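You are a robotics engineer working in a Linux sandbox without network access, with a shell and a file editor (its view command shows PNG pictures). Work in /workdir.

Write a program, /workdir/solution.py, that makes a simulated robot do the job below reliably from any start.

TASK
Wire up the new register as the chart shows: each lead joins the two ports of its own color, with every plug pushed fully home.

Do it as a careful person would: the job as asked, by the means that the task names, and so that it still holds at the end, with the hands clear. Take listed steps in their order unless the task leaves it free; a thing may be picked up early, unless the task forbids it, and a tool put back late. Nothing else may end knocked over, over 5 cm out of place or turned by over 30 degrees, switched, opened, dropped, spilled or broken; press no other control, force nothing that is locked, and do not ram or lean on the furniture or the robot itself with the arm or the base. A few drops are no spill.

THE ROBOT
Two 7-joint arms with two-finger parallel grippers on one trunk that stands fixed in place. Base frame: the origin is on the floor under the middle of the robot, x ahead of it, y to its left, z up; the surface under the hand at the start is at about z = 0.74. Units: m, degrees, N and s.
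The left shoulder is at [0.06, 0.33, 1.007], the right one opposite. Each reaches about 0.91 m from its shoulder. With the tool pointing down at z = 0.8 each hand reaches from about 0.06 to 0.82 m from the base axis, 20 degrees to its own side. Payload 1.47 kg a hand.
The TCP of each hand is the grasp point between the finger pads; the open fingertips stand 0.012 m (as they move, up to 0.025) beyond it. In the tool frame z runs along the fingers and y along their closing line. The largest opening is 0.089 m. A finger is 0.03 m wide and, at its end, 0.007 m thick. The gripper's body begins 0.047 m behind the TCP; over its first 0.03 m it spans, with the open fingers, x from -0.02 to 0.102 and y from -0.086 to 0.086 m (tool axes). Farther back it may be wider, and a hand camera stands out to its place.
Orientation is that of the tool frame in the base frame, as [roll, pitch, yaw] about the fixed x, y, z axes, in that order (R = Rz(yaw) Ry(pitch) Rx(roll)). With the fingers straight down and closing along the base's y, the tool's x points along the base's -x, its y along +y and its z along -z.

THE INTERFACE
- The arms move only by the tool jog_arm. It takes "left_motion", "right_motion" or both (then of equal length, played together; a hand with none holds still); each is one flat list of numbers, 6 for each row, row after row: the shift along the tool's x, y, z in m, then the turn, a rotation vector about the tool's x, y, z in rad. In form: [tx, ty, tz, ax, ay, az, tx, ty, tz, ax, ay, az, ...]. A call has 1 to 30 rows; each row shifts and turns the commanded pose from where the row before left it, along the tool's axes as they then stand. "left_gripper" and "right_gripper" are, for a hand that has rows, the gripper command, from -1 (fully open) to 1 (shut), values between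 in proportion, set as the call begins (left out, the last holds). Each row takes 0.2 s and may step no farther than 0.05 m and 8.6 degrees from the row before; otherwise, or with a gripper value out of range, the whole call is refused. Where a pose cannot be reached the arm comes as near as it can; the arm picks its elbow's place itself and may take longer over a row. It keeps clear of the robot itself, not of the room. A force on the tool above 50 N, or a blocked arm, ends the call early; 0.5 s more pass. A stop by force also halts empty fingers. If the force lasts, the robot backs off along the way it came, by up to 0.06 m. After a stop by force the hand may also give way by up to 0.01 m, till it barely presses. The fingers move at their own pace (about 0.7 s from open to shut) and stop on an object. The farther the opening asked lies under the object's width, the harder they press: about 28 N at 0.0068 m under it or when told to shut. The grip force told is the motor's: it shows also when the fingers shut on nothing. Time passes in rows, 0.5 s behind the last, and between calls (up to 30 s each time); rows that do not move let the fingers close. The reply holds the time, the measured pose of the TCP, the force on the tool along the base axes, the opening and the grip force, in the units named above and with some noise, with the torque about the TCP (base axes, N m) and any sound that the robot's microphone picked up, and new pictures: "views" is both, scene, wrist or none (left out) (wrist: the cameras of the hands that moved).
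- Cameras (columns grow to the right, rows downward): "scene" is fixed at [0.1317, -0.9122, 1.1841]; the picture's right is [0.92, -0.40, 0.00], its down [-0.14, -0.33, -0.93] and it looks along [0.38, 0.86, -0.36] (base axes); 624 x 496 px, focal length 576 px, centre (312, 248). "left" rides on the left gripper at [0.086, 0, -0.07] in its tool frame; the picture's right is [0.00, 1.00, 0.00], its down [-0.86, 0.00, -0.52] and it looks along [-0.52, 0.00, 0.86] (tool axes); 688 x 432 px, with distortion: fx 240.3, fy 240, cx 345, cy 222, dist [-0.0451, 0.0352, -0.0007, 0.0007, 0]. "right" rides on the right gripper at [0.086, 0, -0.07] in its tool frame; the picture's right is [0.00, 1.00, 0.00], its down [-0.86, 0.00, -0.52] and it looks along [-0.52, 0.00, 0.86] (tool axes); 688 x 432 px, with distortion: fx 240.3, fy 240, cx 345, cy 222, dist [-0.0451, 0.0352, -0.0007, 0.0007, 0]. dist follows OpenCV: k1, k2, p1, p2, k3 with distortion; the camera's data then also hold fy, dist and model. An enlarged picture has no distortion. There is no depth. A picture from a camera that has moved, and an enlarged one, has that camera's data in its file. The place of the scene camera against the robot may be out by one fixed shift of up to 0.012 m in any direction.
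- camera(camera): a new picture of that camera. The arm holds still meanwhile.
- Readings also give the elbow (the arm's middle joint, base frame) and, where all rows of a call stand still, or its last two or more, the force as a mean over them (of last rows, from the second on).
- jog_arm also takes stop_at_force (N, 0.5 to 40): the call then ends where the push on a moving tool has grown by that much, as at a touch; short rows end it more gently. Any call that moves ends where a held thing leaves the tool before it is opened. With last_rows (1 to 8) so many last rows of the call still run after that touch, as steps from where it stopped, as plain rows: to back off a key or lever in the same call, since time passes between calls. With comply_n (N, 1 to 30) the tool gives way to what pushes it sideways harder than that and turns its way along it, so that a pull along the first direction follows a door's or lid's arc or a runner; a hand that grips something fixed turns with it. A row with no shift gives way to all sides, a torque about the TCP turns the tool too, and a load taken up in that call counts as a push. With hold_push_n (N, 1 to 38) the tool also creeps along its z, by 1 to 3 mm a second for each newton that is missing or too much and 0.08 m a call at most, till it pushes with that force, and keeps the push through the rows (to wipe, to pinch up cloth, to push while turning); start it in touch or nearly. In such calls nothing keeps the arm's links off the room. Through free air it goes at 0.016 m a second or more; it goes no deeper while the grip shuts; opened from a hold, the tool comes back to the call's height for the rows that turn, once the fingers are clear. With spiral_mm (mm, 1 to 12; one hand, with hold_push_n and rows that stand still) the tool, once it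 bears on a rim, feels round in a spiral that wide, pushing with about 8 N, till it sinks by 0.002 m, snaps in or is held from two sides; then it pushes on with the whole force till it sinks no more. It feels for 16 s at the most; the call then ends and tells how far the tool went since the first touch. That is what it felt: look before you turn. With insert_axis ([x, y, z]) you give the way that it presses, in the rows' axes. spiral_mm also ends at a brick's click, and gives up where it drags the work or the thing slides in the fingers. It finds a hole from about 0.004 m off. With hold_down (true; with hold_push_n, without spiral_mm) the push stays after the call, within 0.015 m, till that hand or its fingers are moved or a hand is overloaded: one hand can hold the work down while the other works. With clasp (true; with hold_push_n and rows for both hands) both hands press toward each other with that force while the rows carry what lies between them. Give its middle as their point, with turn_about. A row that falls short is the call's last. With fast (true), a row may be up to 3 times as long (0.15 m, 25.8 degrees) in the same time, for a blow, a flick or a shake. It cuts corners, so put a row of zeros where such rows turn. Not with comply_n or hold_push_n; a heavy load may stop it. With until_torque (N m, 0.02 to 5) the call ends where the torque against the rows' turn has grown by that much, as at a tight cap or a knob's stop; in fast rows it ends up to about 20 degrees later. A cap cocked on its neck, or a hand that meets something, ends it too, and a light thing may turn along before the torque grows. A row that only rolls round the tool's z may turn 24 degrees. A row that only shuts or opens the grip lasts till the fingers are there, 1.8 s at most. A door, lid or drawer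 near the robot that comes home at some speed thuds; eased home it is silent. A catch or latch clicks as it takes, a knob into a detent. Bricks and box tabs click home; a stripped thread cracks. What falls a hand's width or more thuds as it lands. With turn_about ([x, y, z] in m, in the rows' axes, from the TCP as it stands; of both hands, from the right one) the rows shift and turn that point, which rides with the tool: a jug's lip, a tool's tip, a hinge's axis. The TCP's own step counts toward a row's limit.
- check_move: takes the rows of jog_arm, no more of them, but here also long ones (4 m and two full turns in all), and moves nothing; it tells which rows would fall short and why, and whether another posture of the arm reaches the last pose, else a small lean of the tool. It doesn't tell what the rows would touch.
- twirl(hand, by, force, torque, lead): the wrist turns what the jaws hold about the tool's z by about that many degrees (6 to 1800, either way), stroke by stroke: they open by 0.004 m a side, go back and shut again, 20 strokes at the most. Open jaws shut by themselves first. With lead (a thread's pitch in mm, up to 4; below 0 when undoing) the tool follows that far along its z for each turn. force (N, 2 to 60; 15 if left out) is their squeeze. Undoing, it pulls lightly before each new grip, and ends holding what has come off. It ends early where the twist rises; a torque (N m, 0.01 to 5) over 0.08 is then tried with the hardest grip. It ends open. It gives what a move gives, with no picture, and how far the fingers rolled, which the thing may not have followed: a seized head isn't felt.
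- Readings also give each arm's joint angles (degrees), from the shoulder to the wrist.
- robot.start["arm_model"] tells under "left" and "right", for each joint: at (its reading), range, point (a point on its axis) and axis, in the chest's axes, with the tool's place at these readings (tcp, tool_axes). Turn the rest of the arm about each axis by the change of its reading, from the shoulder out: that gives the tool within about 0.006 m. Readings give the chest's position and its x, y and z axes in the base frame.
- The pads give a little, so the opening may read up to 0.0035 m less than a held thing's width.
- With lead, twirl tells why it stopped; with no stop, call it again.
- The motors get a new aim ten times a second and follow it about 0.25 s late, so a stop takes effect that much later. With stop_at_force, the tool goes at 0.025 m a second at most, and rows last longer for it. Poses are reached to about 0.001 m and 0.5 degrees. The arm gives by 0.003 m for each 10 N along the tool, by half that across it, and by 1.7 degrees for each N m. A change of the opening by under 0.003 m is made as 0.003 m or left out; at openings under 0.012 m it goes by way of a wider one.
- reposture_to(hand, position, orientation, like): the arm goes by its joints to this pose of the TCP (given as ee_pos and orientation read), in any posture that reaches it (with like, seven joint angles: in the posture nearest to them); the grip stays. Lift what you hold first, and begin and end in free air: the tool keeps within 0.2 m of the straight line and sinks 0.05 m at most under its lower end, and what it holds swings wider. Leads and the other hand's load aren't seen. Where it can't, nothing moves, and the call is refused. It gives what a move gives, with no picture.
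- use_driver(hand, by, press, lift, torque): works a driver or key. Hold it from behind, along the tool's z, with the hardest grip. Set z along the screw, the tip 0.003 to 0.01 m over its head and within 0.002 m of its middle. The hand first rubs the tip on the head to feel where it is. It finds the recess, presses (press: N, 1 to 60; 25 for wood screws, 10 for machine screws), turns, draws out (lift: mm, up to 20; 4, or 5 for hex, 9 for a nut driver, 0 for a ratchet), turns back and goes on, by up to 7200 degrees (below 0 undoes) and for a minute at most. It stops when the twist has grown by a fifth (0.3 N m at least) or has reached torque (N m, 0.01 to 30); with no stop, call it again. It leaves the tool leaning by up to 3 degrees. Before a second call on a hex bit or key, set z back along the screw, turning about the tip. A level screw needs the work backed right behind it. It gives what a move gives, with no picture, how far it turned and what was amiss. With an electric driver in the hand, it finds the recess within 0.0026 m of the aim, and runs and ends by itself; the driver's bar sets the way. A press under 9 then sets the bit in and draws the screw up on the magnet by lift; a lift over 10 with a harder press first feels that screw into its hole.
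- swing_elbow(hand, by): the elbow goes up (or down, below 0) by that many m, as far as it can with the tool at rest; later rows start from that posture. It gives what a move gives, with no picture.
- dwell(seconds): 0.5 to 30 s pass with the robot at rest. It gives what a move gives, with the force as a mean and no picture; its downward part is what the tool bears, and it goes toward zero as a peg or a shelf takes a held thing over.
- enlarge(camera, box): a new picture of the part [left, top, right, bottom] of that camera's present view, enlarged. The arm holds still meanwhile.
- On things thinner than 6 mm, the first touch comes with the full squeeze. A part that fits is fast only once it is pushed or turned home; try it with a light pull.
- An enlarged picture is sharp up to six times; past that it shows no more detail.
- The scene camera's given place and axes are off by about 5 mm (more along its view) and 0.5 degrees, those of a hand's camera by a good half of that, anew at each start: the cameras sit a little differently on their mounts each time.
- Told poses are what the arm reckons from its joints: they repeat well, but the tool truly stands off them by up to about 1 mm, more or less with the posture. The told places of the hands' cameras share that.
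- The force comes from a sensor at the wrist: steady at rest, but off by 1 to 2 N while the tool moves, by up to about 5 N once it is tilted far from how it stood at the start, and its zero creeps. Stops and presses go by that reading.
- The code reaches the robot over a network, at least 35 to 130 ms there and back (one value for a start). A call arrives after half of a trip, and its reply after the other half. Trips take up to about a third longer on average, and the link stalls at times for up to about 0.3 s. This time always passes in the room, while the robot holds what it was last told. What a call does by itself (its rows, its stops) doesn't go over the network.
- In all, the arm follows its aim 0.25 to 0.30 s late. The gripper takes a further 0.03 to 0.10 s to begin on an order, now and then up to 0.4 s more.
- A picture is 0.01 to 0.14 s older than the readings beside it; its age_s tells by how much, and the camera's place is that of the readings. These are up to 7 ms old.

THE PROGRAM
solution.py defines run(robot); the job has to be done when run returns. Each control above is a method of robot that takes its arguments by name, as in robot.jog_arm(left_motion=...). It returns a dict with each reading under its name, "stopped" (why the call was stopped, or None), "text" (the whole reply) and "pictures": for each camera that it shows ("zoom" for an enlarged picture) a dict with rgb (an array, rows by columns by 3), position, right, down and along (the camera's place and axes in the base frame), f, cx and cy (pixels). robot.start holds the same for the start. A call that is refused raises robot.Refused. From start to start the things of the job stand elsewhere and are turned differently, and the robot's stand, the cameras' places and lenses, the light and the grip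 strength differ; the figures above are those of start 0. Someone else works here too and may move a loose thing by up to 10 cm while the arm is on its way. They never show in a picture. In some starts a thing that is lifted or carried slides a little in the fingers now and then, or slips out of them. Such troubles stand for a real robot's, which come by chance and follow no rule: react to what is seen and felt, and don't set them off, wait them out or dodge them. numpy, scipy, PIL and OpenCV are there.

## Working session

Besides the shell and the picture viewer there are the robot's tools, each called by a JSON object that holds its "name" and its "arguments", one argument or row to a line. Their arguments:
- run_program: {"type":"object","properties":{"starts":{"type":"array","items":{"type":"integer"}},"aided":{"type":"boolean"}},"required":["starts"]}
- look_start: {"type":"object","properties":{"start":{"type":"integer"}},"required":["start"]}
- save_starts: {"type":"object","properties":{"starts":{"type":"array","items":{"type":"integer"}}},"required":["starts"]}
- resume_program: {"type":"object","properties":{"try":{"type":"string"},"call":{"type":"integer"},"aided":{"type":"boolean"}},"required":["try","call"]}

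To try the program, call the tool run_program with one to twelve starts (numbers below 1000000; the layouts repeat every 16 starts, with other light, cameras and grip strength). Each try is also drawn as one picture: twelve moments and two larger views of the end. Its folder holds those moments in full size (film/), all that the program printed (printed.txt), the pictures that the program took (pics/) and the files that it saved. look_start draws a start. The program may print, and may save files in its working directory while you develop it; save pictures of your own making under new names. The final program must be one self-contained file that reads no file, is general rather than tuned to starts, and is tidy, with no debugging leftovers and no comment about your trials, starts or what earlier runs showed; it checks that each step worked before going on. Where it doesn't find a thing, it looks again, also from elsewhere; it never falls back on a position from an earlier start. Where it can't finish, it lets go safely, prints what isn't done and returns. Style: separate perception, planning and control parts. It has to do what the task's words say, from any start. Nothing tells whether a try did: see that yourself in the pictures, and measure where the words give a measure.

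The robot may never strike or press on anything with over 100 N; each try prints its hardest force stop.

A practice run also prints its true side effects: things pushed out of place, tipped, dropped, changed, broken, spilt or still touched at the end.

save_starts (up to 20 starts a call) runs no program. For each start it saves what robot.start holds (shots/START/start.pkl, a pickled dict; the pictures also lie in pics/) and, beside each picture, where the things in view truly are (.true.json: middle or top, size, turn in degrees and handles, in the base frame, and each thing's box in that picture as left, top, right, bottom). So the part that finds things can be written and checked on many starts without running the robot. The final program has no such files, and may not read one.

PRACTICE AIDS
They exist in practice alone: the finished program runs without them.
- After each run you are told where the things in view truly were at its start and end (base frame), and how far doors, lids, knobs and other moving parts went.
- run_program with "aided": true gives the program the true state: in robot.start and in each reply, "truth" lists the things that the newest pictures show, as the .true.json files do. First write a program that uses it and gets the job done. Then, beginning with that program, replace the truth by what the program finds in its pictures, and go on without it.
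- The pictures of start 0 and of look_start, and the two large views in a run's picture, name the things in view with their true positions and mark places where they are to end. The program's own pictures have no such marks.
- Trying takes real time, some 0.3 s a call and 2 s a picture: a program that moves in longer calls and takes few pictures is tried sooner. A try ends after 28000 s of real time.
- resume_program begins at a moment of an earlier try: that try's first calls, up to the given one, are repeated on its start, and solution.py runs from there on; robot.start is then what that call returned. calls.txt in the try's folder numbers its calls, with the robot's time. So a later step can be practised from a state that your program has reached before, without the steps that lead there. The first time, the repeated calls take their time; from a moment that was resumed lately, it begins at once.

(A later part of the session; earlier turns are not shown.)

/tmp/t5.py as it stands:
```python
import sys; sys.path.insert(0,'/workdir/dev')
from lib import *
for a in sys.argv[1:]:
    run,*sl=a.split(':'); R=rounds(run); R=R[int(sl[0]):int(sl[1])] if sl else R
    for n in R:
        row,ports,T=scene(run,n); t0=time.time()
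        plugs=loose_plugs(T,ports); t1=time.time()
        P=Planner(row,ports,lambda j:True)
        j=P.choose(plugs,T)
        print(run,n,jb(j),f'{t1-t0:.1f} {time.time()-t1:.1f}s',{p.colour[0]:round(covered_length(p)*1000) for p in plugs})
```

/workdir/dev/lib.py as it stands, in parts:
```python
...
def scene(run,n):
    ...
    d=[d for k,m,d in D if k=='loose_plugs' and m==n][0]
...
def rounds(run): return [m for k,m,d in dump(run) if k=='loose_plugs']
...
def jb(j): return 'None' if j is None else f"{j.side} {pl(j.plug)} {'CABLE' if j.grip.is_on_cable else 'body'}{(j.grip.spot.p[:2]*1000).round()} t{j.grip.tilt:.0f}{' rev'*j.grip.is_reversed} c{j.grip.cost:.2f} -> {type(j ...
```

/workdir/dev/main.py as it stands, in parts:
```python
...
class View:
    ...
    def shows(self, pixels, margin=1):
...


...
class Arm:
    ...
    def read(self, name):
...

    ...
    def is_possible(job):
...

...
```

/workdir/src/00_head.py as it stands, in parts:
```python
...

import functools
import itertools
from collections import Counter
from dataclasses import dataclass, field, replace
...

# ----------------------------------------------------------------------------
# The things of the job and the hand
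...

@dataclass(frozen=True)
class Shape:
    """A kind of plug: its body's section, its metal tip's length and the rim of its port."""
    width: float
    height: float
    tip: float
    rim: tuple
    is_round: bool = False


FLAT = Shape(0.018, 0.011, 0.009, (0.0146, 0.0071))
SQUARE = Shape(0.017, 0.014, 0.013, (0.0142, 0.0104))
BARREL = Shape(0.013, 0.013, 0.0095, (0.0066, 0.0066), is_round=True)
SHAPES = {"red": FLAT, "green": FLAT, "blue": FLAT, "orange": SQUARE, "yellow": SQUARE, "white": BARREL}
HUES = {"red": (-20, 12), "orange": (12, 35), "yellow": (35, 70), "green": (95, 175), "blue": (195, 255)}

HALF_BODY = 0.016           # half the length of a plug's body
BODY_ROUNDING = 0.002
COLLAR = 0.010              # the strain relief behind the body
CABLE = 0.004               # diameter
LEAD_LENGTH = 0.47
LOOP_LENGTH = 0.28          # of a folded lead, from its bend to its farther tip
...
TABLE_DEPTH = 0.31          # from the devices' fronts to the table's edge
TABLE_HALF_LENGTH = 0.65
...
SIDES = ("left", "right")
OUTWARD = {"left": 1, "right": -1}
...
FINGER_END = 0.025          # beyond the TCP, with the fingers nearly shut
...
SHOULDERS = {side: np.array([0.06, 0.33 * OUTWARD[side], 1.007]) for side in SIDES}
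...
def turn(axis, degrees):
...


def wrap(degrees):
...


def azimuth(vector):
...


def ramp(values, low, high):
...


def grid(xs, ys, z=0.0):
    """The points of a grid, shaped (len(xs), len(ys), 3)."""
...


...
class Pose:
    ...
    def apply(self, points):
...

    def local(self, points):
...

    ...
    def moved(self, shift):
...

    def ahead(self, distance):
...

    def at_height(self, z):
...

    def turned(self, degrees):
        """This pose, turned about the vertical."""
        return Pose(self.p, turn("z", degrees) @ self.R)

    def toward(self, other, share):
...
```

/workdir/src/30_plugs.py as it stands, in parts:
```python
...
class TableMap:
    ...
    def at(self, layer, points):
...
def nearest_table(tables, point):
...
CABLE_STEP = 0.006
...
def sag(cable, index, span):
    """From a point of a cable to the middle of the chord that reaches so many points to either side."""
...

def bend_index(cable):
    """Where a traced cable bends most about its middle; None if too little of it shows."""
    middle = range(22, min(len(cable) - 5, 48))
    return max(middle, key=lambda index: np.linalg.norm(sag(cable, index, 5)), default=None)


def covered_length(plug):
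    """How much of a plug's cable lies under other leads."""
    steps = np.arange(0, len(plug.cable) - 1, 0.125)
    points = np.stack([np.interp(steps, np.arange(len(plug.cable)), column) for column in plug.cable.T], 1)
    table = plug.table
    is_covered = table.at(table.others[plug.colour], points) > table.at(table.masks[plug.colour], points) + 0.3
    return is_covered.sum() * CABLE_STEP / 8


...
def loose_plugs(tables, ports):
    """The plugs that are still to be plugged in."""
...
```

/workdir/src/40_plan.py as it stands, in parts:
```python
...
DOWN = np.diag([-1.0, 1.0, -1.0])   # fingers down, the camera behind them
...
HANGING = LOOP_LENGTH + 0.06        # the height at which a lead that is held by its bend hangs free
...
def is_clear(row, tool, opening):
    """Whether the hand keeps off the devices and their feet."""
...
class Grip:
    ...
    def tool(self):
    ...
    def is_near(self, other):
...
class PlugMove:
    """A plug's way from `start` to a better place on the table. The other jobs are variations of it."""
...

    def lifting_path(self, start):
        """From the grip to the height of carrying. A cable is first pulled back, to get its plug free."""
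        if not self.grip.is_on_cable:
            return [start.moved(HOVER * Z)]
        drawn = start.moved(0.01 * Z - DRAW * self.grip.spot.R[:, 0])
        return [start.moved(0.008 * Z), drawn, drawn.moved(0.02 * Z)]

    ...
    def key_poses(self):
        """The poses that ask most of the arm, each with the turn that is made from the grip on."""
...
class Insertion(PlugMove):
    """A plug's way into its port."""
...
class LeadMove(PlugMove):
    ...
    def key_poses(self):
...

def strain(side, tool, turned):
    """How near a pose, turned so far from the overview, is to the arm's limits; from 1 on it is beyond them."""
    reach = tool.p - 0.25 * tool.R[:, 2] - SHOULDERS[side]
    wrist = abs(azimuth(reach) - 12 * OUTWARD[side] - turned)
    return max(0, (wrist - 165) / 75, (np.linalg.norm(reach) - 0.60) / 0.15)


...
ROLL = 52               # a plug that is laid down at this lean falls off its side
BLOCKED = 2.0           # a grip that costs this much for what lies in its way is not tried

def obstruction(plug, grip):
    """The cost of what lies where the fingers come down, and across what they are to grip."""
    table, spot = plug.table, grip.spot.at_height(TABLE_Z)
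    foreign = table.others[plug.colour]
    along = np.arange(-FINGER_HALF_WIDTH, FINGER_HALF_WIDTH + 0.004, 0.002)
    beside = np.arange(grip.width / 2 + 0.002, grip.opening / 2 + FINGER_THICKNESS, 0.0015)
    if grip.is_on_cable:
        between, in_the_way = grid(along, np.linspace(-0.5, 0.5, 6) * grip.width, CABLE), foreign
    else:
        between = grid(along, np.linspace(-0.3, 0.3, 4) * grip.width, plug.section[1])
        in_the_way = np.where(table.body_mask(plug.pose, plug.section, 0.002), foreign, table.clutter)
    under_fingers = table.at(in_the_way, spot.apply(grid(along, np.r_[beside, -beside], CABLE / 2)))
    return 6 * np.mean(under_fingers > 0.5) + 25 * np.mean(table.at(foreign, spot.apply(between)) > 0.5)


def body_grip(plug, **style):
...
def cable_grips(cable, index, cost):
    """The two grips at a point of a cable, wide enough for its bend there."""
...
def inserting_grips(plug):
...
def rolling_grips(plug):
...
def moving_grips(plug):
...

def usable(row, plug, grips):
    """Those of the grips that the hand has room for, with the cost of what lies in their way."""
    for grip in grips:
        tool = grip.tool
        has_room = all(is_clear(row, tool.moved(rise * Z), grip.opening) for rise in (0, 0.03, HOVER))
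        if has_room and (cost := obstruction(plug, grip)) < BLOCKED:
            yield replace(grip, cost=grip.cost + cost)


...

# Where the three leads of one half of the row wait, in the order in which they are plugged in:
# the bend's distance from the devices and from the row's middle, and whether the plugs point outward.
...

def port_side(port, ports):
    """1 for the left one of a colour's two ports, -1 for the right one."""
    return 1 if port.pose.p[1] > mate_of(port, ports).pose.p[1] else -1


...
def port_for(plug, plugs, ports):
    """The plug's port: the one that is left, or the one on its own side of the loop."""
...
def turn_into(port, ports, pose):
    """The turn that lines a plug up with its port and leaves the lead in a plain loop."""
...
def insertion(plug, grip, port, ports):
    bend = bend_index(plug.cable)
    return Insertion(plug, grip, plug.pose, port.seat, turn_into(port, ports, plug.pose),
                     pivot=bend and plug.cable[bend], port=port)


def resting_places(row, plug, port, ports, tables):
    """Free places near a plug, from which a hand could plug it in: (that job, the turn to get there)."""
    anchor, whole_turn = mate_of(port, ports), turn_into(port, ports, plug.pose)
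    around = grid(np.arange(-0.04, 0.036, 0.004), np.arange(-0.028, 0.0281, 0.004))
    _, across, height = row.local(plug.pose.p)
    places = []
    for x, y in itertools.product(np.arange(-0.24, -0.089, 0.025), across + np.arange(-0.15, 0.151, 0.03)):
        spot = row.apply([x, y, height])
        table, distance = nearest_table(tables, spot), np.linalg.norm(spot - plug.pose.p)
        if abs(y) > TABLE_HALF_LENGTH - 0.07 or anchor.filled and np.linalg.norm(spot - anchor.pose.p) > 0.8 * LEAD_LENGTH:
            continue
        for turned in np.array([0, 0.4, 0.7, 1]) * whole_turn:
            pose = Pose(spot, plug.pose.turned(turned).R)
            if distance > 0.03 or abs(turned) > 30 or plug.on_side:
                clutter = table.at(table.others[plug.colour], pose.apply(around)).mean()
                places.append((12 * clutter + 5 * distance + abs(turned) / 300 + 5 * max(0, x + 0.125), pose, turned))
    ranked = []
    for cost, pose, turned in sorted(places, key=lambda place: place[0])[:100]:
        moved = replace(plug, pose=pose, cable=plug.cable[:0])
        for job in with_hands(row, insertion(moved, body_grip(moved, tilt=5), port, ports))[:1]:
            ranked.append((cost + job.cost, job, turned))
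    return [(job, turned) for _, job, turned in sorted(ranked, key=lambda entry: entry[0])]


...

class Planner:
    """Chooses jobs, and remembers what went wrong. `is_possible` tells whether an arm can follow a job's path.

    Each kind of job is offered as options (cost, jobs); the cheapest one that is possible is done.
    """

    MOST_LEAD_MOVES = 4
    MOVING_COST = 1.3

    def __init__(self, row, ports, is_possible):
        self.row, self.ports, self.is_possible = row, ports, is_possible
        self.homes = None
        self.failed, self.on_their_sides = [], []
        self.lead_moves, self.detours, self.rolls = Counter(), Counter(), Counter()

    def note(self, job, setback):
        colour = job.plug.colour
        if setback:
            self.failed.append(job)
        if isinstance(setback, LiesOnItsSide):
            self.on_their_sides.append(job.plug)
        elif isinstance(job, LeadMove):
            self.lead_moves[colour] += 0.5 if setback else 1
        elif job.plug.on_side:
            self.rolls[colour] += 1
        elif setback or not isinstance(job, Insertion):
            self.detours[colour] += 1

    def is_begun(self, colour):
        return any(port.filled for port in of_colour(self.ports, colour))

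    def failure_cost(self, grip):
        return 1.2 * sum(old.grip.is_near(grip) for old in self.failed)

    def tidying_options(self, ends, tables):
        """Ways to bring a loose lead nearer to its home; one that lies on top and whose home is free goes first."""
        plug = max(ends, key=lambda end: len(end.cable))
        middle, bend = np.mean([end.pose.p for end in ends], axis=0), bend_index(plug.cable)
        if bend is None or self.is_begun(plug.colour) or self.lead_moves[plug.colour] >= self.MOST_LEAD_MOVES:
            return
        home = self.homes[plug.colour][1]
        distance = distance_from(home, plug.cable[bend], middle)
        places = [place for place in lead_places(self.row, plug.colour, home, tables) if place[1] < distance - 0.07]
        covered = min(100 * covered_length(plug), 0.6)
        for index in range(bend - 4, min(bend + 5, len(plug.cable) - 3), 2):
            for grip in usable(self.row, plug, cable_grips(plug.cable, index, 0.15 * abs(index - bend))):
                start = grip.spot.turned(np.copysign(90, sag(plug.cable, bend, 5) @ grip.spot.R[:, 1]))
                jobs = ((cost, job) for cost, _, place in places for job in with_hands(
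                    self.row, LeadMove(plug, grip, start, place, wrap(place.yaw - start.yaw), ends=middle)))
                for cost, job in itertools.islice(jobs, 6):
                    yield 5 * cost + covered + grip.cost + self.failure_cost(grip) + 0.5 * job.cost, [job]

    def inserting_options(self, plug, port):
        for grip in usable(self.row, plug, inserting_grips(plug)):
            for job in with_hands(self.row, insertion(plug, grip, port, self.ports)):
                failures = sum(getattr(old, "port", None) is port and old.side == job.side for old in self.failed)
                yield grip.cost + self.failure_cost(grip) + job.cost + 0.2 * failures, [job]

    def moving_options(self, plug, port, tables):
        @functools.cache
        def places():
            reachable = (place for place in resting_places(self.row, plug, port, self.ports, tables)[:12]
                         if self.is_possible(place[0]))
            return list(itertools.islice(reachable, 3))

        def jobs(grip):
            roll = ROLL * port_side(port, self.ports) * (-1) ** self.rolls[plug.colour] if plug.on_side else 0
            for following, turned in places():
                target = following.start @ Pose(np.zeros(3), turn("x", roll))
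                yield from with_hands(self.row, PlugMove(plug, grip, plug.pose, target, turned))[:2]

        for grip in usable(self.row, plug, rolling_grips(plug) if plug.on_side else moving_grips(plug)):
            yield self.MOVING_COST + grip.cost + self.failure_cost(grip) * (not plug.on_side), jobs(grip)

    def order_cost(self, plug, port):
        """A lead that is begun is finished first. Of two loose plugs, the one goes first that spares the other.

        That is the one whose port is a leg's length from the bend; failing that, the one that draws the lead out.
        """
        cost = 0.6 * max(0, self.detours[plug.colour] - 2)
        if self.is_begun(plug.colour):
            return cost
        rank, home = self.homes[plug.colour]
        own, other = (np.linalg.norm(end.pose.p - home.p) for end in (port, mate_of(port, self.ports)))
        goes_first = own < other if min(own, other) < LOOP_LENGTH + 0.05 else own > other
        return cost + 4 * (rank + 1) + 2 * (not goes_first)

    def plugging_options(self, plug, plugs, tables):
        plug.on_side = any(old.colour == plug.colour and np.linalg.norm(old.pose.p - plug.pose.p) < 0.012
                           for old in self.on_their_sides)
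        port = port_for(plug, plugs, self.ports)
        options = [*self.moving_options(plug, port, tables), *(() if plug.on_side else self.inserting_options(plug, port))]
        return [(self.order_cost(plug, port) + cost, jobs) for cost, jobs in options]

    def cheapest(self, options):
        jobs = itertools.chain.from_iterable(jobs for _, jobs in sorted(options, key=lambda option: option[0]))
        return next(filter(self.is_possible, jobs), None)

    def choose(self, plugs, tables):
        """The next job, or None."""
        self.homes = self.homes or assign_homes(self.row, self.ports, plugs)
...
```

View /tmp/a.png

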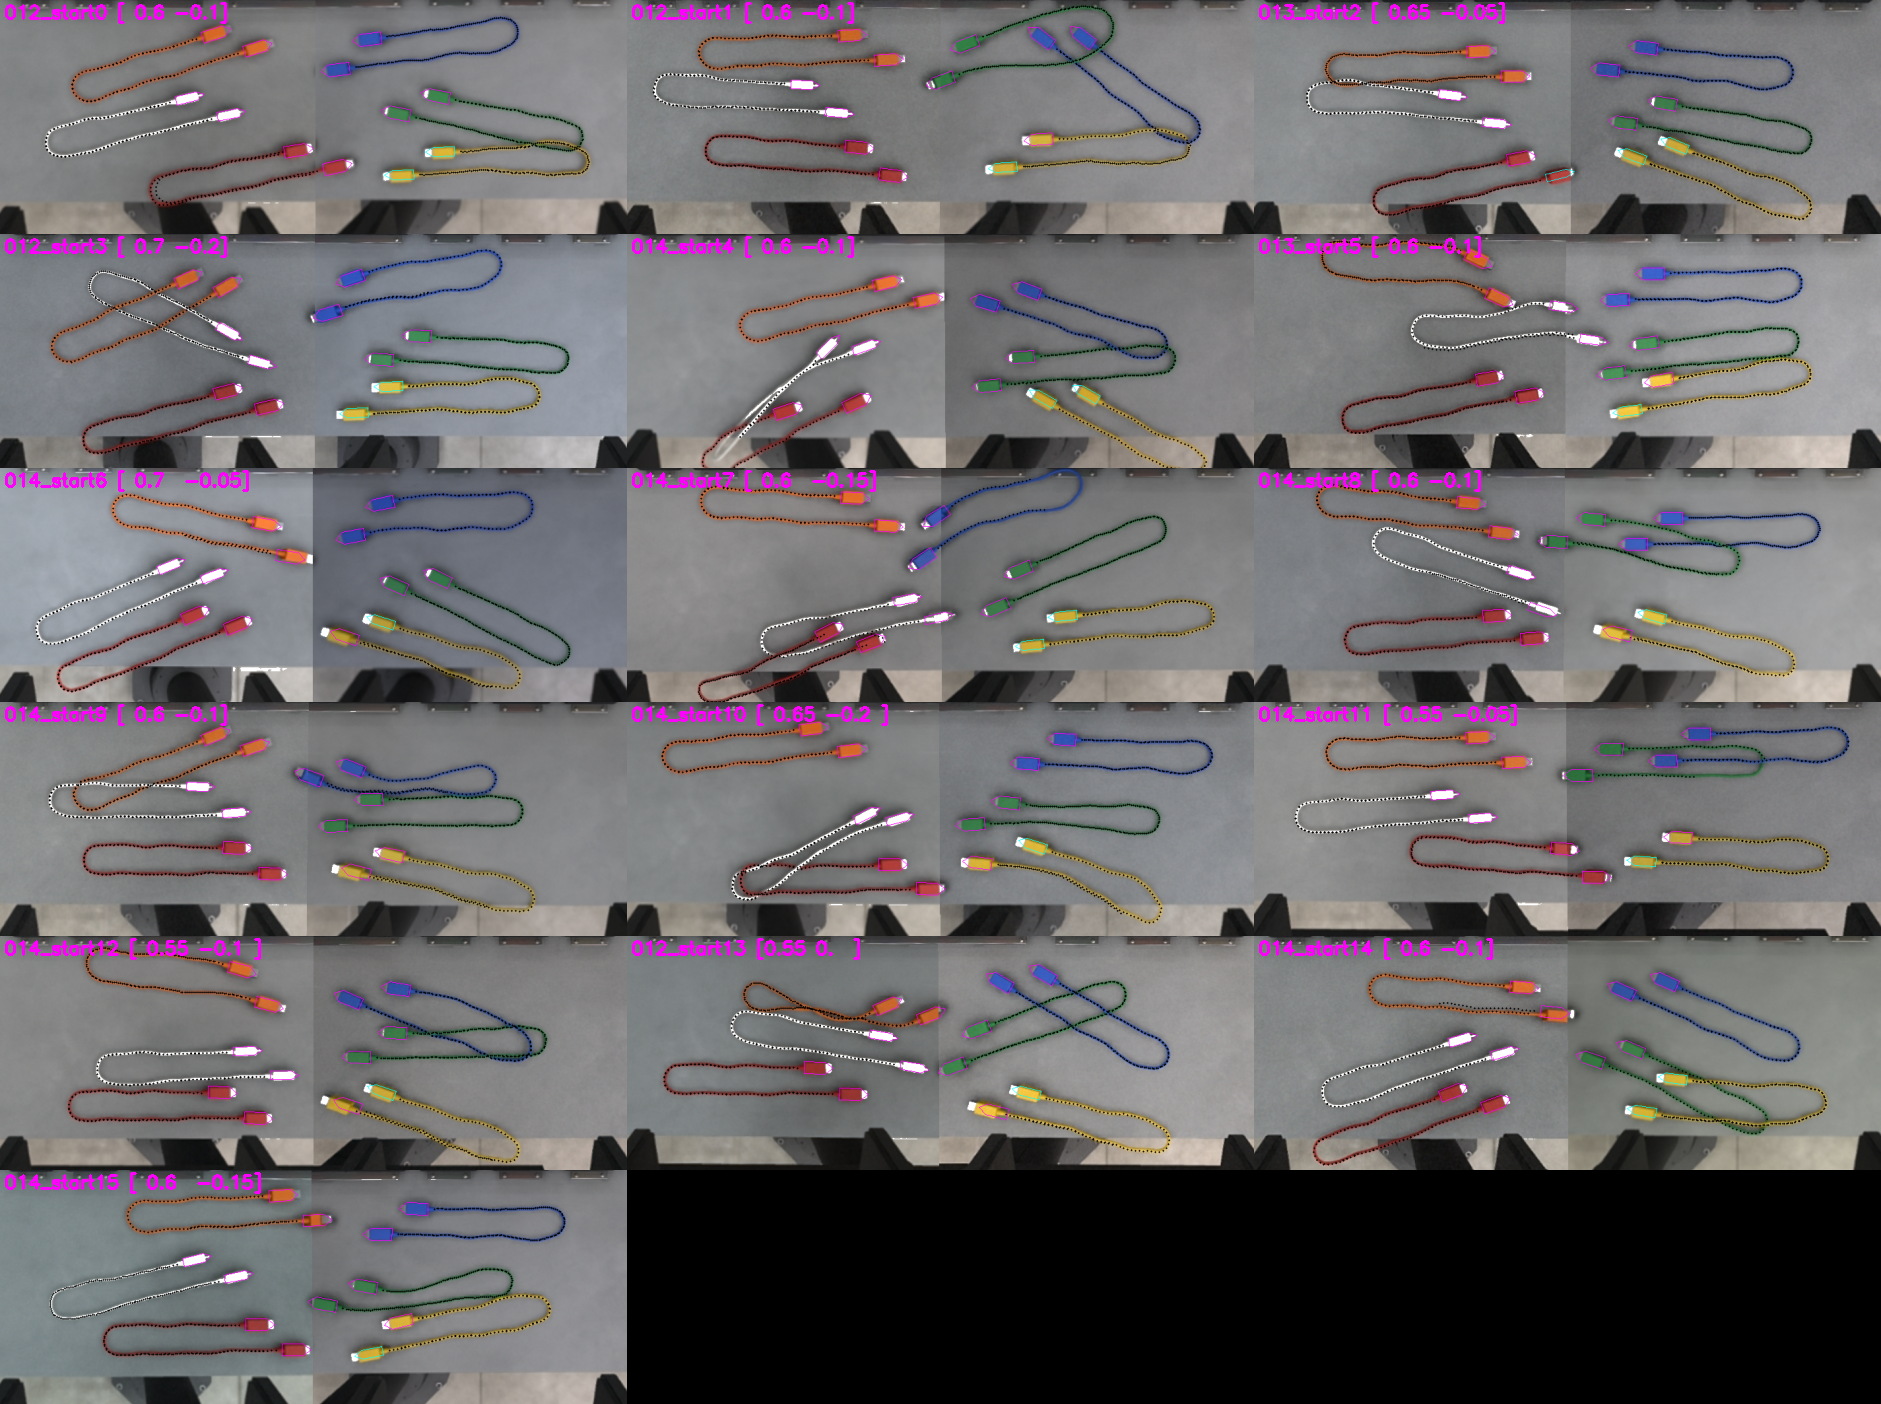

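```bash
cd /workdir && cp -r src /tmp/src_v3 && python - <<'EOF'
import re
def sub(path, old, new, count=1):
    s = open(path).read()
    assert s.count(old) >= 1, (path, old)
    open(path, 'w').write(s.replace(old, new, count))
def between(path, first, last, new):
    s = open(path).read()
    a = s.index(first); b = s.index(last, a) if last else len(s)
    open(path, 'w').write(s[:a] + new + s[b:])

sub('src/00_head.py', 'import functools\n', 'import functools\nimport heapq\n')
sub('src/00_head.py', '''    def turned(self, degrees):
        """This pose, turned about the vertical."""
        return Pose(self.p, turn("z", degrees) @ self.R)
''', '''    def turned(self, degrees, pivot=None):
        """This pose, turned about the vertical through itself or through a pivot."""
        R = turn("z", degrees)
        return Pose(self.p if pivot is None else pivot + R @ (self.p - pivot), R @ self.R)
''')

between('src/30_plugs.py', 'def bend_index(cable):', 'def covered_length', '''def bend_index(cable):
    """Where a traced cable bends most about its middle; if no bend shows, where its middle would be."""
    sags = {index: np.linalg.norm(sag(cable, index, 5)) for index in range(26, min(len(cable) - 5, 52))}
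    return max((index for index in sags if sags[index] > 0.009), key=sags.get, default=40)


def bend_of(plug):
    """The bend of a plug's lead, or the nearest point to it that shows."""
    return plug.cable[min(bend_index(plug.cable), len(plug.cable) - 1)]


''')

P = 'src/40_plan.py'
between(P, '@dataclass\nclass LeadMove', '    def lifting_path(self, start):\n        peeled', '''@dataclass
class LeadMove(PlugMove):
    """A lead's turn about its plugs, low over the table, by which its bend comes within the hand's grasp."""

    def lifting_path(self, start):
        return [start.moved(0.008 * Z), start.moved(0.025 * Z)]

    def carrying_path(self, row, lifted, end):
        return [end.at_height(lifted.p[2]), end]


@dataclass
class LeadLift(LeadMove):
    """A whole lead's way to another place, hanging from its bend. The x of its poses points from there to its `ends`.

    It is peeled off the table and laid down again along a slope, so that nothing is dragged.
    """
    ends: np.ndarray = None

''')
between(P, 'def strain(side', '# ------', '''def stretch(side, tool):
    """How near a pose is to the end of the arm's reach; from 1 on it is beyond it."""
    return max(0, (np.linalg.norm(tool.p - 0.25 * tool.R[:, 2] - SHOULDERS[side]) - 0.60) / 0.15)


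def strain(side, tool, turned):
    """The same, for the arm's reach and the wrist's range, if the hand has turned so far from the overview."""
    wrist = abs(azimuth(tool.p - 0.25 * tool.R[:, 2] - SHOULDERS[side]) - 12 * OUTWARD[side] - turned)
    return max(stretch(side, tool), (wrist - 165) / 75)


def with_hands(row, job):
    """A job as either hand could do it, the easiest way first, but for what is plainly out of reach."""
    poses, jobs = job.key_poses(), []
    nearest = wrap(job.grip.tool.yaw - row.yaw)
    for side, reaching in itertools.product(SIDES, (nearest, nearest - np.copysign(360, nearest))):
        effort = max(strain(side, pose, reaching + turned) for pose, turned in poses)
        if effort < 1:
            jobs.append(replace(job, side=side, reaching_turn=reaching, cost=effort + abs(reaching) / 1000))
    if jobs and is_clear(row, poses[-1][0], job.grip.opening):
        yield from sorted(jobs, key=lambda job: job.cost)


''')
sub(P, "np.linspace(-0.5, 0.5, 6) * grip.width, CABLE), foreign", "np.linspace(-0.5, 0.5, 6) * grip.width, CABLE), table.clutter")
sub(P, '''def usable(row, plug, grips):''', '''def leg_grips(plug, costs):
    """Grips on a plug's leg of the lead, by how many points before the bend they lie: (that number, grip)."""
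    bend = bend_index(plug.cable)
    return [(before, grip) for before, cost in costs.items() if 8 <= bend - before < len(plug.cable) - 3
            for grip in cable_grips(plug.cable, bend - before, cost)]


def usable(row, plug, grips):''')
sub(P, '''        if has_room and (cost := obstruction(plug, grip)) < BLOCKED:''',
       '''        is_on_table = row.local(grip.spot.p)[0] > -TABLE_DEPTH - 0.01
        if has_room and is_on_table and (cost := obstruction(plug, grip)) < BLOCKED:''')
between(P, 'def leg_grips', 'def usable', '''def leg_grips(plug, before_bend, cost):
    """The grips on a plug's leg of the lead, so many points before the bend."""
    index = bend_index(plug.cable) - before_bend
    return cable_grips(plug.cable, index, cost) if 8 <= index < len(plug.cable) - 3 else []


''')
sub(P, '''BLOCKED = 2.0 ''', '''# The fingers straighten what they pinch, and the cable stays so: a lead that is lifted right at its bend comes
# down spread wide. These are the costs of lifting it so many points before the bend.
LIFTING_COSTS = {0: 1.0, 2: 0.6, 3: 0.2, 4: 0.0, 5: 0.05, 6: 0.15, 7: 0.25, 8: 0.35, 9: 0.45}
BLOCKED = 2.0 ''')
between(P, '# Where the three leads of one half', 'def port_side', '''# A lead's homes: its bend's distance from the devices and from the row's middle, and whether its plugs point outward.
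# Leads wait beyond the ends of the row, where none that is plugged in covers or sweeps them. From the other two
# places either plug swings round the bend to its port.
WAITING_PLACES = ((0.215, 0.62, False), (0.115, 0.62, False))
PLUGGING_PLACES = ((0.215, 0.03, True), (0.215, 0.28, False))
AT_HOME = 0.06


def mate_of(thing, things):
    return next((other for other in things if other.colour == thing.colour and other is not thing), None)


def of_colour(things, colour):
    return [thing for thing in things if thing.colour == colour]


def half_of(row, ports, colour):
    """1 if a colour's ports are on the row's left half, else -1."""
    return 1 if sum(row.local(port.pose.p)[1] for port in of_colour(ports, colour)) > 0 else -1


def rank_leads(row, ports, plugs):
    """Each lead's turn on its half: first the one that lies farthest over, last the one with the outermost port."""
    ranks = {}
    for outward in (1, -1):
        def farthest(points):
            return max((outward * row.local(point)[1] for point in points), default=0)

        colours = [colour for colour in {port.colour for port in ports} if half_of(row, ports, colour) == outward]
        colours.sort(key=lambda colour: farthest(port.pose.p for port in of_colour(ports, colour)))
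        colours[:-1] = sorted(colours[:-1], key=lambda colour: farthest(map(bend_of, of_colour(plugs, colour))))
        ranks.update({colour: rank for rank, colour in enumerate(colours)})
    return ranks


def lead_pose(row, depth, y, heading):
    return row @ Pose(np.array([-depth, y, 0]), turn("z", heading))


def distance_from(homes, bend, ends):
    """How far a lead with its bend and its plugs at these places is from the nearest of its homes."""
    return min(np.linalg.norm((bend - home.p)[:2]) + 0.5 * np.linalg.norm((ends - home.ahead(0.8 * LOOP_LENGTH).p)[:2])
               for home in homes)


def lead_places(row, colour, homes, tables, loose_colours):
    """Places for a whole lead, the best first: (cost, distance from home, the bend's pose).

    It should touch no loose lead, and its plugs should lie on no cable at all.
    """
    step = 0.003
    whole, plugs = (grid(np.arange(first, LOOP_LENGTH + 0.005, step), np.arange(-0.036, 0.0361, step))
                    for first in (-0.01, LOOP_LENGTH - 0.11))
    loose = [sum((table.masks[name] for name in loose_colours - {colour}), 0 * table.clutter) for table in tables]
    places = []
    for depth, y, heading in itertools.product(np.linspace(0.115, 0.24, 6), np.linspace(-0.62, 0.62, 63), (90, -90)):
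        pose = lead_pose(row, depth, y, heading)
        if abs(row.local(pose.ahead(LOOP_LENGTH).p)[1]) < TABLE_HALF_LENGTH - 0.1:
            table = nearest_table(tables, pose.ahead(LOOP_LENGTH / 2).p)
            cells = (np.sum(table.at(loose[tables.index(table)], pose.apply(whole)) > 0.5)
                     + 0.5 * np.sum(table.at(table.others[colour], pose.apply(plugs)) > 0.5))
            touching = np.sqrt(cells * step ** 2 / CABLE)
            distance = distance_from(homes, pose.p, pose.ahead(0.8 * LOOP_LENGTH).p)
            places.append((5 * distance + 2 * (distance > AT_HOME) + 20 * touching, distance, pose))
    return sorted(places, key=lambda place: place[0])


def within_reach(side, place):
    """Whether a hand could lay a lead down at this place."""
    ends = place.p + FINGER_END * Z, place.ahead(LOOP_LENGTH).p + (FINGER_END + HANGING) * Z
    return all(stretch(side, Pose(end, DOWN)) < 0.95 for end in ends)


def turn_inward(row, bend, ends):
    """The least turn about a lead's ends that brings its bend well clear of the devices and of the table's edge."""
    def off_middle(degrees):
        return max(abs(row.local(Pose(bend).turned(degrees, ends).p)[0] + 0.18), 0.06)

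    return min(sorted(range(-40, 41, 5), key=abs), key=off_middle)


''')
sub(P, '''    bend = bend_index(plug.cable)
    return Insertion(plug, grip, plug.pose, port.seat, turn_into(port, ports, plug.pose),
                     pivot=bend and plug.cable[bend], port=port)''', '''    pivot = bend_of(plug) if len(plug.cable) > 30 else None
    return Insertion(plug, grip, plug.pose, port.seat, turn_into(port, ports, plug.pose), pivot=pivot, port=port)''')
sub(P, "for job in with_hands(row, insertion(moved, body_grip(moved, tilt=5), port, ports))[:1]:",
       "for job in itertools.islice(with_hands(row, insertion(moved, body_grip(moved, tilt=5), port, ports)), 1):")
between(P, 'class Planner:', None, '''class Planner:
    """Chooses jobs, and remembers what went wrong. `is_possible` tells whether an arm can follow a job's path.

    Jobs are offered as options (cost, jobs), to which each job adds its own cost. The cheapest possible one is done.
    """

    MOST_LEAD_MOVES = 6
    MOVING_COST = 1.3

    def __init__(self, row, ports, is_possible):
        self.row, self.ports, self.is_possible = row, ports, is_possible
        self.ranks = None
        self.failed, self.on_their_sides = [], []
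        self.lead_moves, self.detours, self.rolls = Counter(), Counter(), Counter()

    def note(self, job, setback):
        colour = job.plug.colour
        if setback:
            self.failed.append(job)
        if isinstance(setback, LiesOnItsSide):
            self.on_their_sides.append(job.plug)
        elif isinstance(job, LeadMove):
            self.lead_moves[colour] += 1
        elif job.plug.on_side:
            self.rolls[colour] += 1
        elif setback or not isinstance(job, Insertion):
            self.detours[colour] += 1

    def is_begun(self, colour):
        return any(port.filled for port in of_colour(self.ports, colour))

    def failure_cost(self, grip):
        return 1.2 * sum(old.grip.is_near(grip) for old in self.failed)

    def queue(self, plugs):
        """The loose leads in the order in which they are to be plugged in. One that gives trouble lets others by."""
        return sorted({plug.colour for plug in plugs},
                      key=lambda colour: (self.detours[colour] // 6, not self.is_begun(colour), self.ranks[colour], colour))

    def homes(self, colour, queue):
        """The first lead of a half needs no waiting place, and the last one is plugged in from where it waits."""
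        places = WAITING_PLACES
        if self.ranks[colour] == 0 or colour == queue[0]:
            places = PLUGGING_PLACES + (WAITING_PLACES if self.ranks[colour] > 1 else ())
        outward = half_of(self.row, self.ports, colour)
        return [lead_pose(self.row, depth, outward * distance, outward * (90 if points_outward else -90))
                for depth, distance, points_outward in places]

    def lifting_options(self, plug, middle, places):
        for before_bend, cost in LIFTING_COSTS.items():
            for grip in usable(self.row, plug, leg_grips(plug, before_bend, cost)):
                along = plug.cable[max(bend_index(plug.cable) - before_bend - 14, 0)] - grip.spot.p
                start = Pose(grip.spot.p, turn("z", azimuth(along))).ahead(-0.8 * before_bend * CABLE_STEP)
                for place_cost, place in places:
                    job = LeadLift(plug, grip, start, place, wrap(place.yaw - start.yaw), ends=middle)
                    yield place_cost + grip.cost + self.failure_cost(grip), with_hands(self.row, job)

    def turning_options(self, plug, middle, bend):
        degrees = turn_inward(self.row, bend, middle)
        for before_bend in range(6, 36 if degrees else 0, 2):
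            for grip in usable(self.row, plug, leg_grips(plug, before_bend, 0.03 * before_bend)):
                job = LeadMove(plug, grip, grip.spot, grip.spot.turned(degrees, middle), degrees)
                yield grip.cost + self.failure_cost(grip), with_hands(self.row, job)

    def tidying_options(self, ends, queue, tables):
        """Ways to bring a loose lead nearer to a home. One that lies on top and has a free home goes first."""
        colour, longest = ends[0].colour, max(ends, key=lambda end: len(end.cable))
        middle, bend = np.mean([end.pose.p for end in ends], axis=0), bend_of(longest)
        homes = self.homes(colour, queue)
        distance = distance_from(homes, bend, middle)
        if distance < 2 * AT_HOME or self.is_begun(colour) or self.lead_moves[colour] >= self.MOST_LEAD_MOVES:
            return []
        nearer = [(cost, place) for cost, left, place in lead_places(self.row, colour, homes, tables, set(queue))
                  if left < distance - AT_HOME]
        places = [entry for side in SIDES for entry in [entry for entry in nearer if within_reach(side, entry[1])][:10]]
        lifts = [option for end in ends for option in self.lifting_options(end, middle, places)]
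        turns = [((9 if lifts else 1) + cost, jobs) for end in ends for cost, jobs in self.turning_options(end, middle, bend)]
        covered = 8 * ramp(max(map(covered_length, ends)), 0.001, 0.006)
        return [(covered + cost, jobs) for cost, jobs in lifts + turns]

    def inserting_options(self, plug, port):
        for grip in usable(self.row, plug, inserting_grips(plug)):
            for job in with_hands(self.row, insertion(plug, grip, port, self.ports)):
                failures = sum(getattr(old, "port", None) is port and old.side == job.side for old in self.failed)
                yield grip.cost + self.failure_cost(grip) + 0.2 * failures, [job]

    def moving_options(self, plug, port, tables):
        @functools.cache
        def places():
            reachable = (place for place in resting_places(self.row, plug, port, self.ports, tables)[:12]
                         if self.is_possible(place[0]))
            return list(itertools.islice(reachable, 3))

        def jobs(grip):
            roll = ROLL * port_side(port, self.ports) * (-1) ** self.rolls[plug.colour] if plug.on_side else 0
            for number, (following, turned) in enumerate(places()):
                target = following.start @ Pose(np.zeros(3), turn("x", roll))
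                for job in with_hands(self.row, PlugMove(plug, grip, plug.pose, target, turned)):
                    yield replace(job, cost=0.3 * job.cost + 0.2 * number)

        for grip in usable(self.row, plug, rolling_grips(plug) if plug.on_side else moving_grips(plug)):
            yield self.MOVING_COST + grip.cost + self.failure_cost(grip) * (not plug.on_side), jobs(grip)

    def goes_first(self, plug, port):
        """Of a lead's two plugs, the one goes first that spares the other.

        That is the one whose port is a leg's length from the bend; failing that, the one that draws the lead out.
        """
        own, other = (np.linalg.norm(end.pose.p - bend_of(plug)) for end in (port, mate_of(port, self.ports)))
        return self.is_begun(plug.colour) or (own < other if min(own, other) < LOOP_LENGTH + 0.06 else own > other)

    def plugging_options(self, plug, plugs, queue, tables):
        plug.on_side = any(old.colour == plug.colour and np.linalg.norm(old.pose.p - plug.pose.p) < 0.012
                           for old in self.on_their_sides)
        port = port_for(plug, plugs, self.ports)
        options = [*self.moving_options(plug, port, tables), *(() if plug.on_side else self.inserting_options(plug, port))]
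        order_cost = 10 * queue.index(plug.colour) + 2 * (not self.goes_first(plug, port))
        return [(order_cost + cost, jobs) for cost, jobs in options]

    def cheapest(self, options):
        numbers = itertools.count()
        heap = sorted((cost, next(numbers), jobs) for cost, jobs in options)
        while heap:
            cost, _, entry = heapq.heappop(heap)
            if not isinstance(entry, PlugMove):
                for job in entry:
                    heapq.heappush(heap, (cost + job.cost, next(numbers), job))
            elif self.is_possible(entry):
                return entry
        return None

    def choose(self, plugs, tables):
        """The next job, or None."""
        self.ranks = self.ranks or rank_leads(self.row, self.ports, plugs)
        queue = self.queue(plugs)
        tidying = (option for colour in queue for option in self.tidying_options(of_colour(plugs, colour), queue, tables))
        plugging = (option for plug in plugs for option in self.plugging_options(plug, plugs, queue, tables))
        return self.cheapest(tidying) or self.cheapest(plugging)
''')
EOF
cat /tmp/t5.py; cat > /tmp/t8.py <<'EOF'
import sys; sys.path.insert(0,'/workdir/dev')
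from lib import *
for run in open('/tmp/firsts.txt').read().split():
    row,ports,T=scene(run,rounds(run)[0])
    plugs=loose_plugs(T,ports)
    P=Planner(row,ports,lambda job:True)
    t=time.time(); j=P.choose(plugs,T); t=time.time()-t
    print(run,f'{t:.1f}s',P.queue(plugs),jb(j))
    for c in SHAPES:
        ends=of_colour(plugs,c); o=P.tidying_options(ends,P.queue(plugs),T)
        best=min((x[0] for x in o),default=-1)
        print(f'    {c:7s} bend',[(bend_index(e.cable),len(e.cable)) for e in ends],'cov',[round(covered_length(e)*1000,1) for e in ends],f'best {best:.2f}',jb(P.cheapest(o))[:150])
EOF
python /tmp/t8.py
```

```text
import sys; sys.path.insert(0,'/workdir/dev')
from lib import *
for a in sys.argv[1:]:
    run,*sl=a.split(':'); R=rounds(run); R=R[int(sl[0]):int(sl[1])] if sl else R
    for n in R:
        row,ports,T=scene(run,n); t0=time.time()
        plugs=loose_plugs(T,ports); t1=time.time()
        P=Planner(row,ports,lambda j:True)
        j=P.choose(plugs,T)
        print(run,n,jb(j),f'{t1-t0:.1f} {time.time()-t1:.1f}s',{p.colour[0]:round(covered_length(p)*1000) for p in plugs})
012_start0 1.3s ['blue', 'orange', 'green', 'red', 'white', 'yellow'] left white[449, 94]h-77 CABLE[394. 302.] t0 rev c0.00 -> LeadLift [385. 522.]h-90 turns -35 -18 cost 0.03
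    red     bend [(42, 79), (36, 79)] cov [np.float64(0.0), np.float64(0.0)] best 7.16 left red[369, -70]h-81 CABLE[323. 141.] t0 rev c0.00 -> LeadLift [360. 523.]h-90 turns -45 -14 cost 0.13
    green   bend [(44, 79), (37, 79)] cov [np.float64(9.0), np.float64(8.2)] best 8.05 right green[451, -289]h79 CABLE[ 401. -498.] t0 rev c0.05 -> LeadLift [ 482. -718.]h90 turns 45 17 cost 0.04
    blue    bend [(34, 79), (45, 79)] cov [np.float64(0.0), np.float64(0.0)] best 9.18 right blue[492, -137]h96 CABLE[ 528. -393.] t0 rev c0.18 -> LeadMove [ 448. -383.]h101 turns 121 -20 cost 0.12
    orange  bend [(35, 79), (46, 79)] cov [np.float64(0.0), np.float64(0.0)] best 4.37 right orange[524, -9]h-73 CABLE[449. 250.] t0 rev c0.05 -> LeadLift [ 482. -678.]h90 turns -109 166 cost 0.76
    yellow  bend [(35, 79), (44, 79)] cov [np.float64(3.8), np.float64(4.5)] best 5.62 right yellow[333, -234]h92SIDE CABLE[ 336. -498.] t0 c0.02 -> LeadLift [ 482. -718.]h90 turns -76 -1 cost 0.08
    white   bend [(36, 79), (43, 79)] cov [np.float64(0.0), np.float64(0.0)] best 0.00 left white[449, 94]h-77 CABLE[394. 302.] t0 rev c0.00 -> LeadLift [385. 522.]h-90 turns -35 -18 cost 0.03
012_start1 1.2s ['blue', 'orange', 'green', 'red', 'white', 'yellow'] left red[377, 30]h-95 CABLE[391. 241.] t0 rev c0.00 -> LeadLift [387. 523.]h-90 turns -74 3 cost 0.07
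    red     bend [(35, 79), (43, 79)] cov [np.float64(0.0), np.float64(0.0)] best 0.00 left red[377, 30]h-95 CABLE[391. 241.] t0 rev c0.00 -> LeadLift [387. 523.]h-90 turns -74 3 cost 0.07
    green   bend [(34, 79), (44, 79)] cov [np.float64(0.0), np.float64(0.0)] best 1.66 right green[479, -103]h109 CABLE[ 501. -258.] t0 c0.66 -> LeadMove [ 444. -243.]h69 turns -86 -25 cost 0.09
    blue    bend [(44, 79), (35, 79)] cov [np.float64(11.2), np.float64(13.5)] best 12.21 right blue[542, -317]h52 CABLE[ 415. -485.] t0 rev c0.00 -> LeadLift [ 460. -197.]h-90 turns 30 -144 cost 0.03
    orange  bend [(35, 79), (46, 79)] cov [np.float64(0.0), np.float64(0.0)] best 7.08 right orange[509, -14]h-88 CABLE[507. 260.] t0 rev c0.24 -> LeadLift [436. -57.]h-90 turns -137 4 cost 1.07
    yellow  bend [(35, 79), (40, 45)] cov [np.float64(3.8), np.float64(0.0)] best 7.69 right yellow[346, -198]h93SIDE CABLE[ 355. -439.] t0 c0.00 -> LeadLift [ 485. -718.]h90 turns -78 -2 cost 0.08
    white   bend [(44, 79), (36, 79)] cov [np.float64(0.0), np.float64(0.0)] best 2.38 left white[472, 112]h-93 CABLE[481. 327.] t0 rev c0.00 -> LeadLift [437. 523.]h-90 turns -49 -1 cost 0.05
013_start2 1.3s ['blue', 'orange', 'green', 'red', 'white', 'yellow'] left red[413, 24]h-80 CABLE[362. 234.] t0 rev c0.00 -> LeadLift [438. 570.]h-90 turns -45 -15 cost 0.05
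    red     bend [(36, 79), (44, 79)] cov [np.float64(0.0), np.float64(0.0)] best 0.00 left red[413, 24]h-80 CABLE[362. 234.] t0 rev c0.00 -> LeadLift [438. 570.]h-90 turns -45 -15 cost 0.05
    green   bend [(34, 79), (45, 79)] cov [np.float64(0.0), np.float64(0.0)] best 0.00 right green[467, -140]h82 CABLE[ 425. -407.] t0 c0.00 -> LeadLift [ 439. -670.]h90 turns -67 6 cost 0.07
    blue    bend [(34, 79), (44, 79)] cov [np.float64(0.0), np.float64(0.0)] best 3.17 right blue[580, -171]h83 CABLE[ 562. -376.] t0 rev c0.00 -> LeadLift [538. -50.]h-90 turns 68 -175 cost 0.30
    orange  bend [(36, 79), (45, 79)] cov [np.float64(6.8), np.float64(6.0)] best 16.74 left orange[575, 86]h-87 CABLE[565. 302.] t0 rev c0.02 -> LeadLift [438. 130.]h90 turns -61 176 cost 0.44
    yellow  bend [(35, 79), (43, 79)] cov [np.float64(0.0), np.float64(0.0)] best 5.12 right yellow[432, -218]h68SIDE CABLE[ 353. -412.] t0 rev c0.00 -> LeadLift [ 514. -670.]h90 turns 41 24 cost 0.04
    white   bend [(33, 79), (44, 79)] cov [np.float64(9.0), np.float64(8.2)] best 8.00 left white[467, 62]h-96 CABLE[484. 326.] t0 c0.00 -> LeadLift [438. 570.]h-90 turns 72 1 cost 0.07
012_start3 1.3s ['blue', 'orange', 'green', 'red', 'white', 'yellow'] right green[508, -303]h87 CABLE[ 492. -572.] t0 c0.00 -> LeadLift [ 507. -817.]h90 turns -58 -0 cost 0.37
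    red     bend [(36, 79), (44, 79)] cov [np.float64(0.0), np.float64(0.0)] best 0.19 left red[460, -63]h-76 CABLE[401. 144.] t0 rev c0.00 -> LeadLift [461. 423.]h-90 turns -41 -18 cost 0.42
    green   bend [(34, 79), (45, 79)] cov [np.float64(0.0), np.float64(0.0)] best 0.00 right green[508, -303]h87 CABLE[ 492. -572.] t0 c0.00 -> LeadLift [ 507. -817.]h90 turns -58 -0 cost 0.37
    blue    bend [(34, 79), (40, 22)] cov [np.float64(0.0), np.float64(0.0)] best 1.66 right blue[579, -224]h107 CABLE[ 605. -354.] t0 c0.66 -> LeadMove [ 567. -347.]h83 turns -77 -20 cost 0.08
    orange  bend [(35, 79), (45, 79)] cov [np.float64(4.5), np.float64(4.5)] best 9.83 right orange[630, -4]h-66 CABLE[545. 189.] t0 rev c0.00 -> LeadLift [ 582. -757.]h90 turns -49 153 cost 0.91
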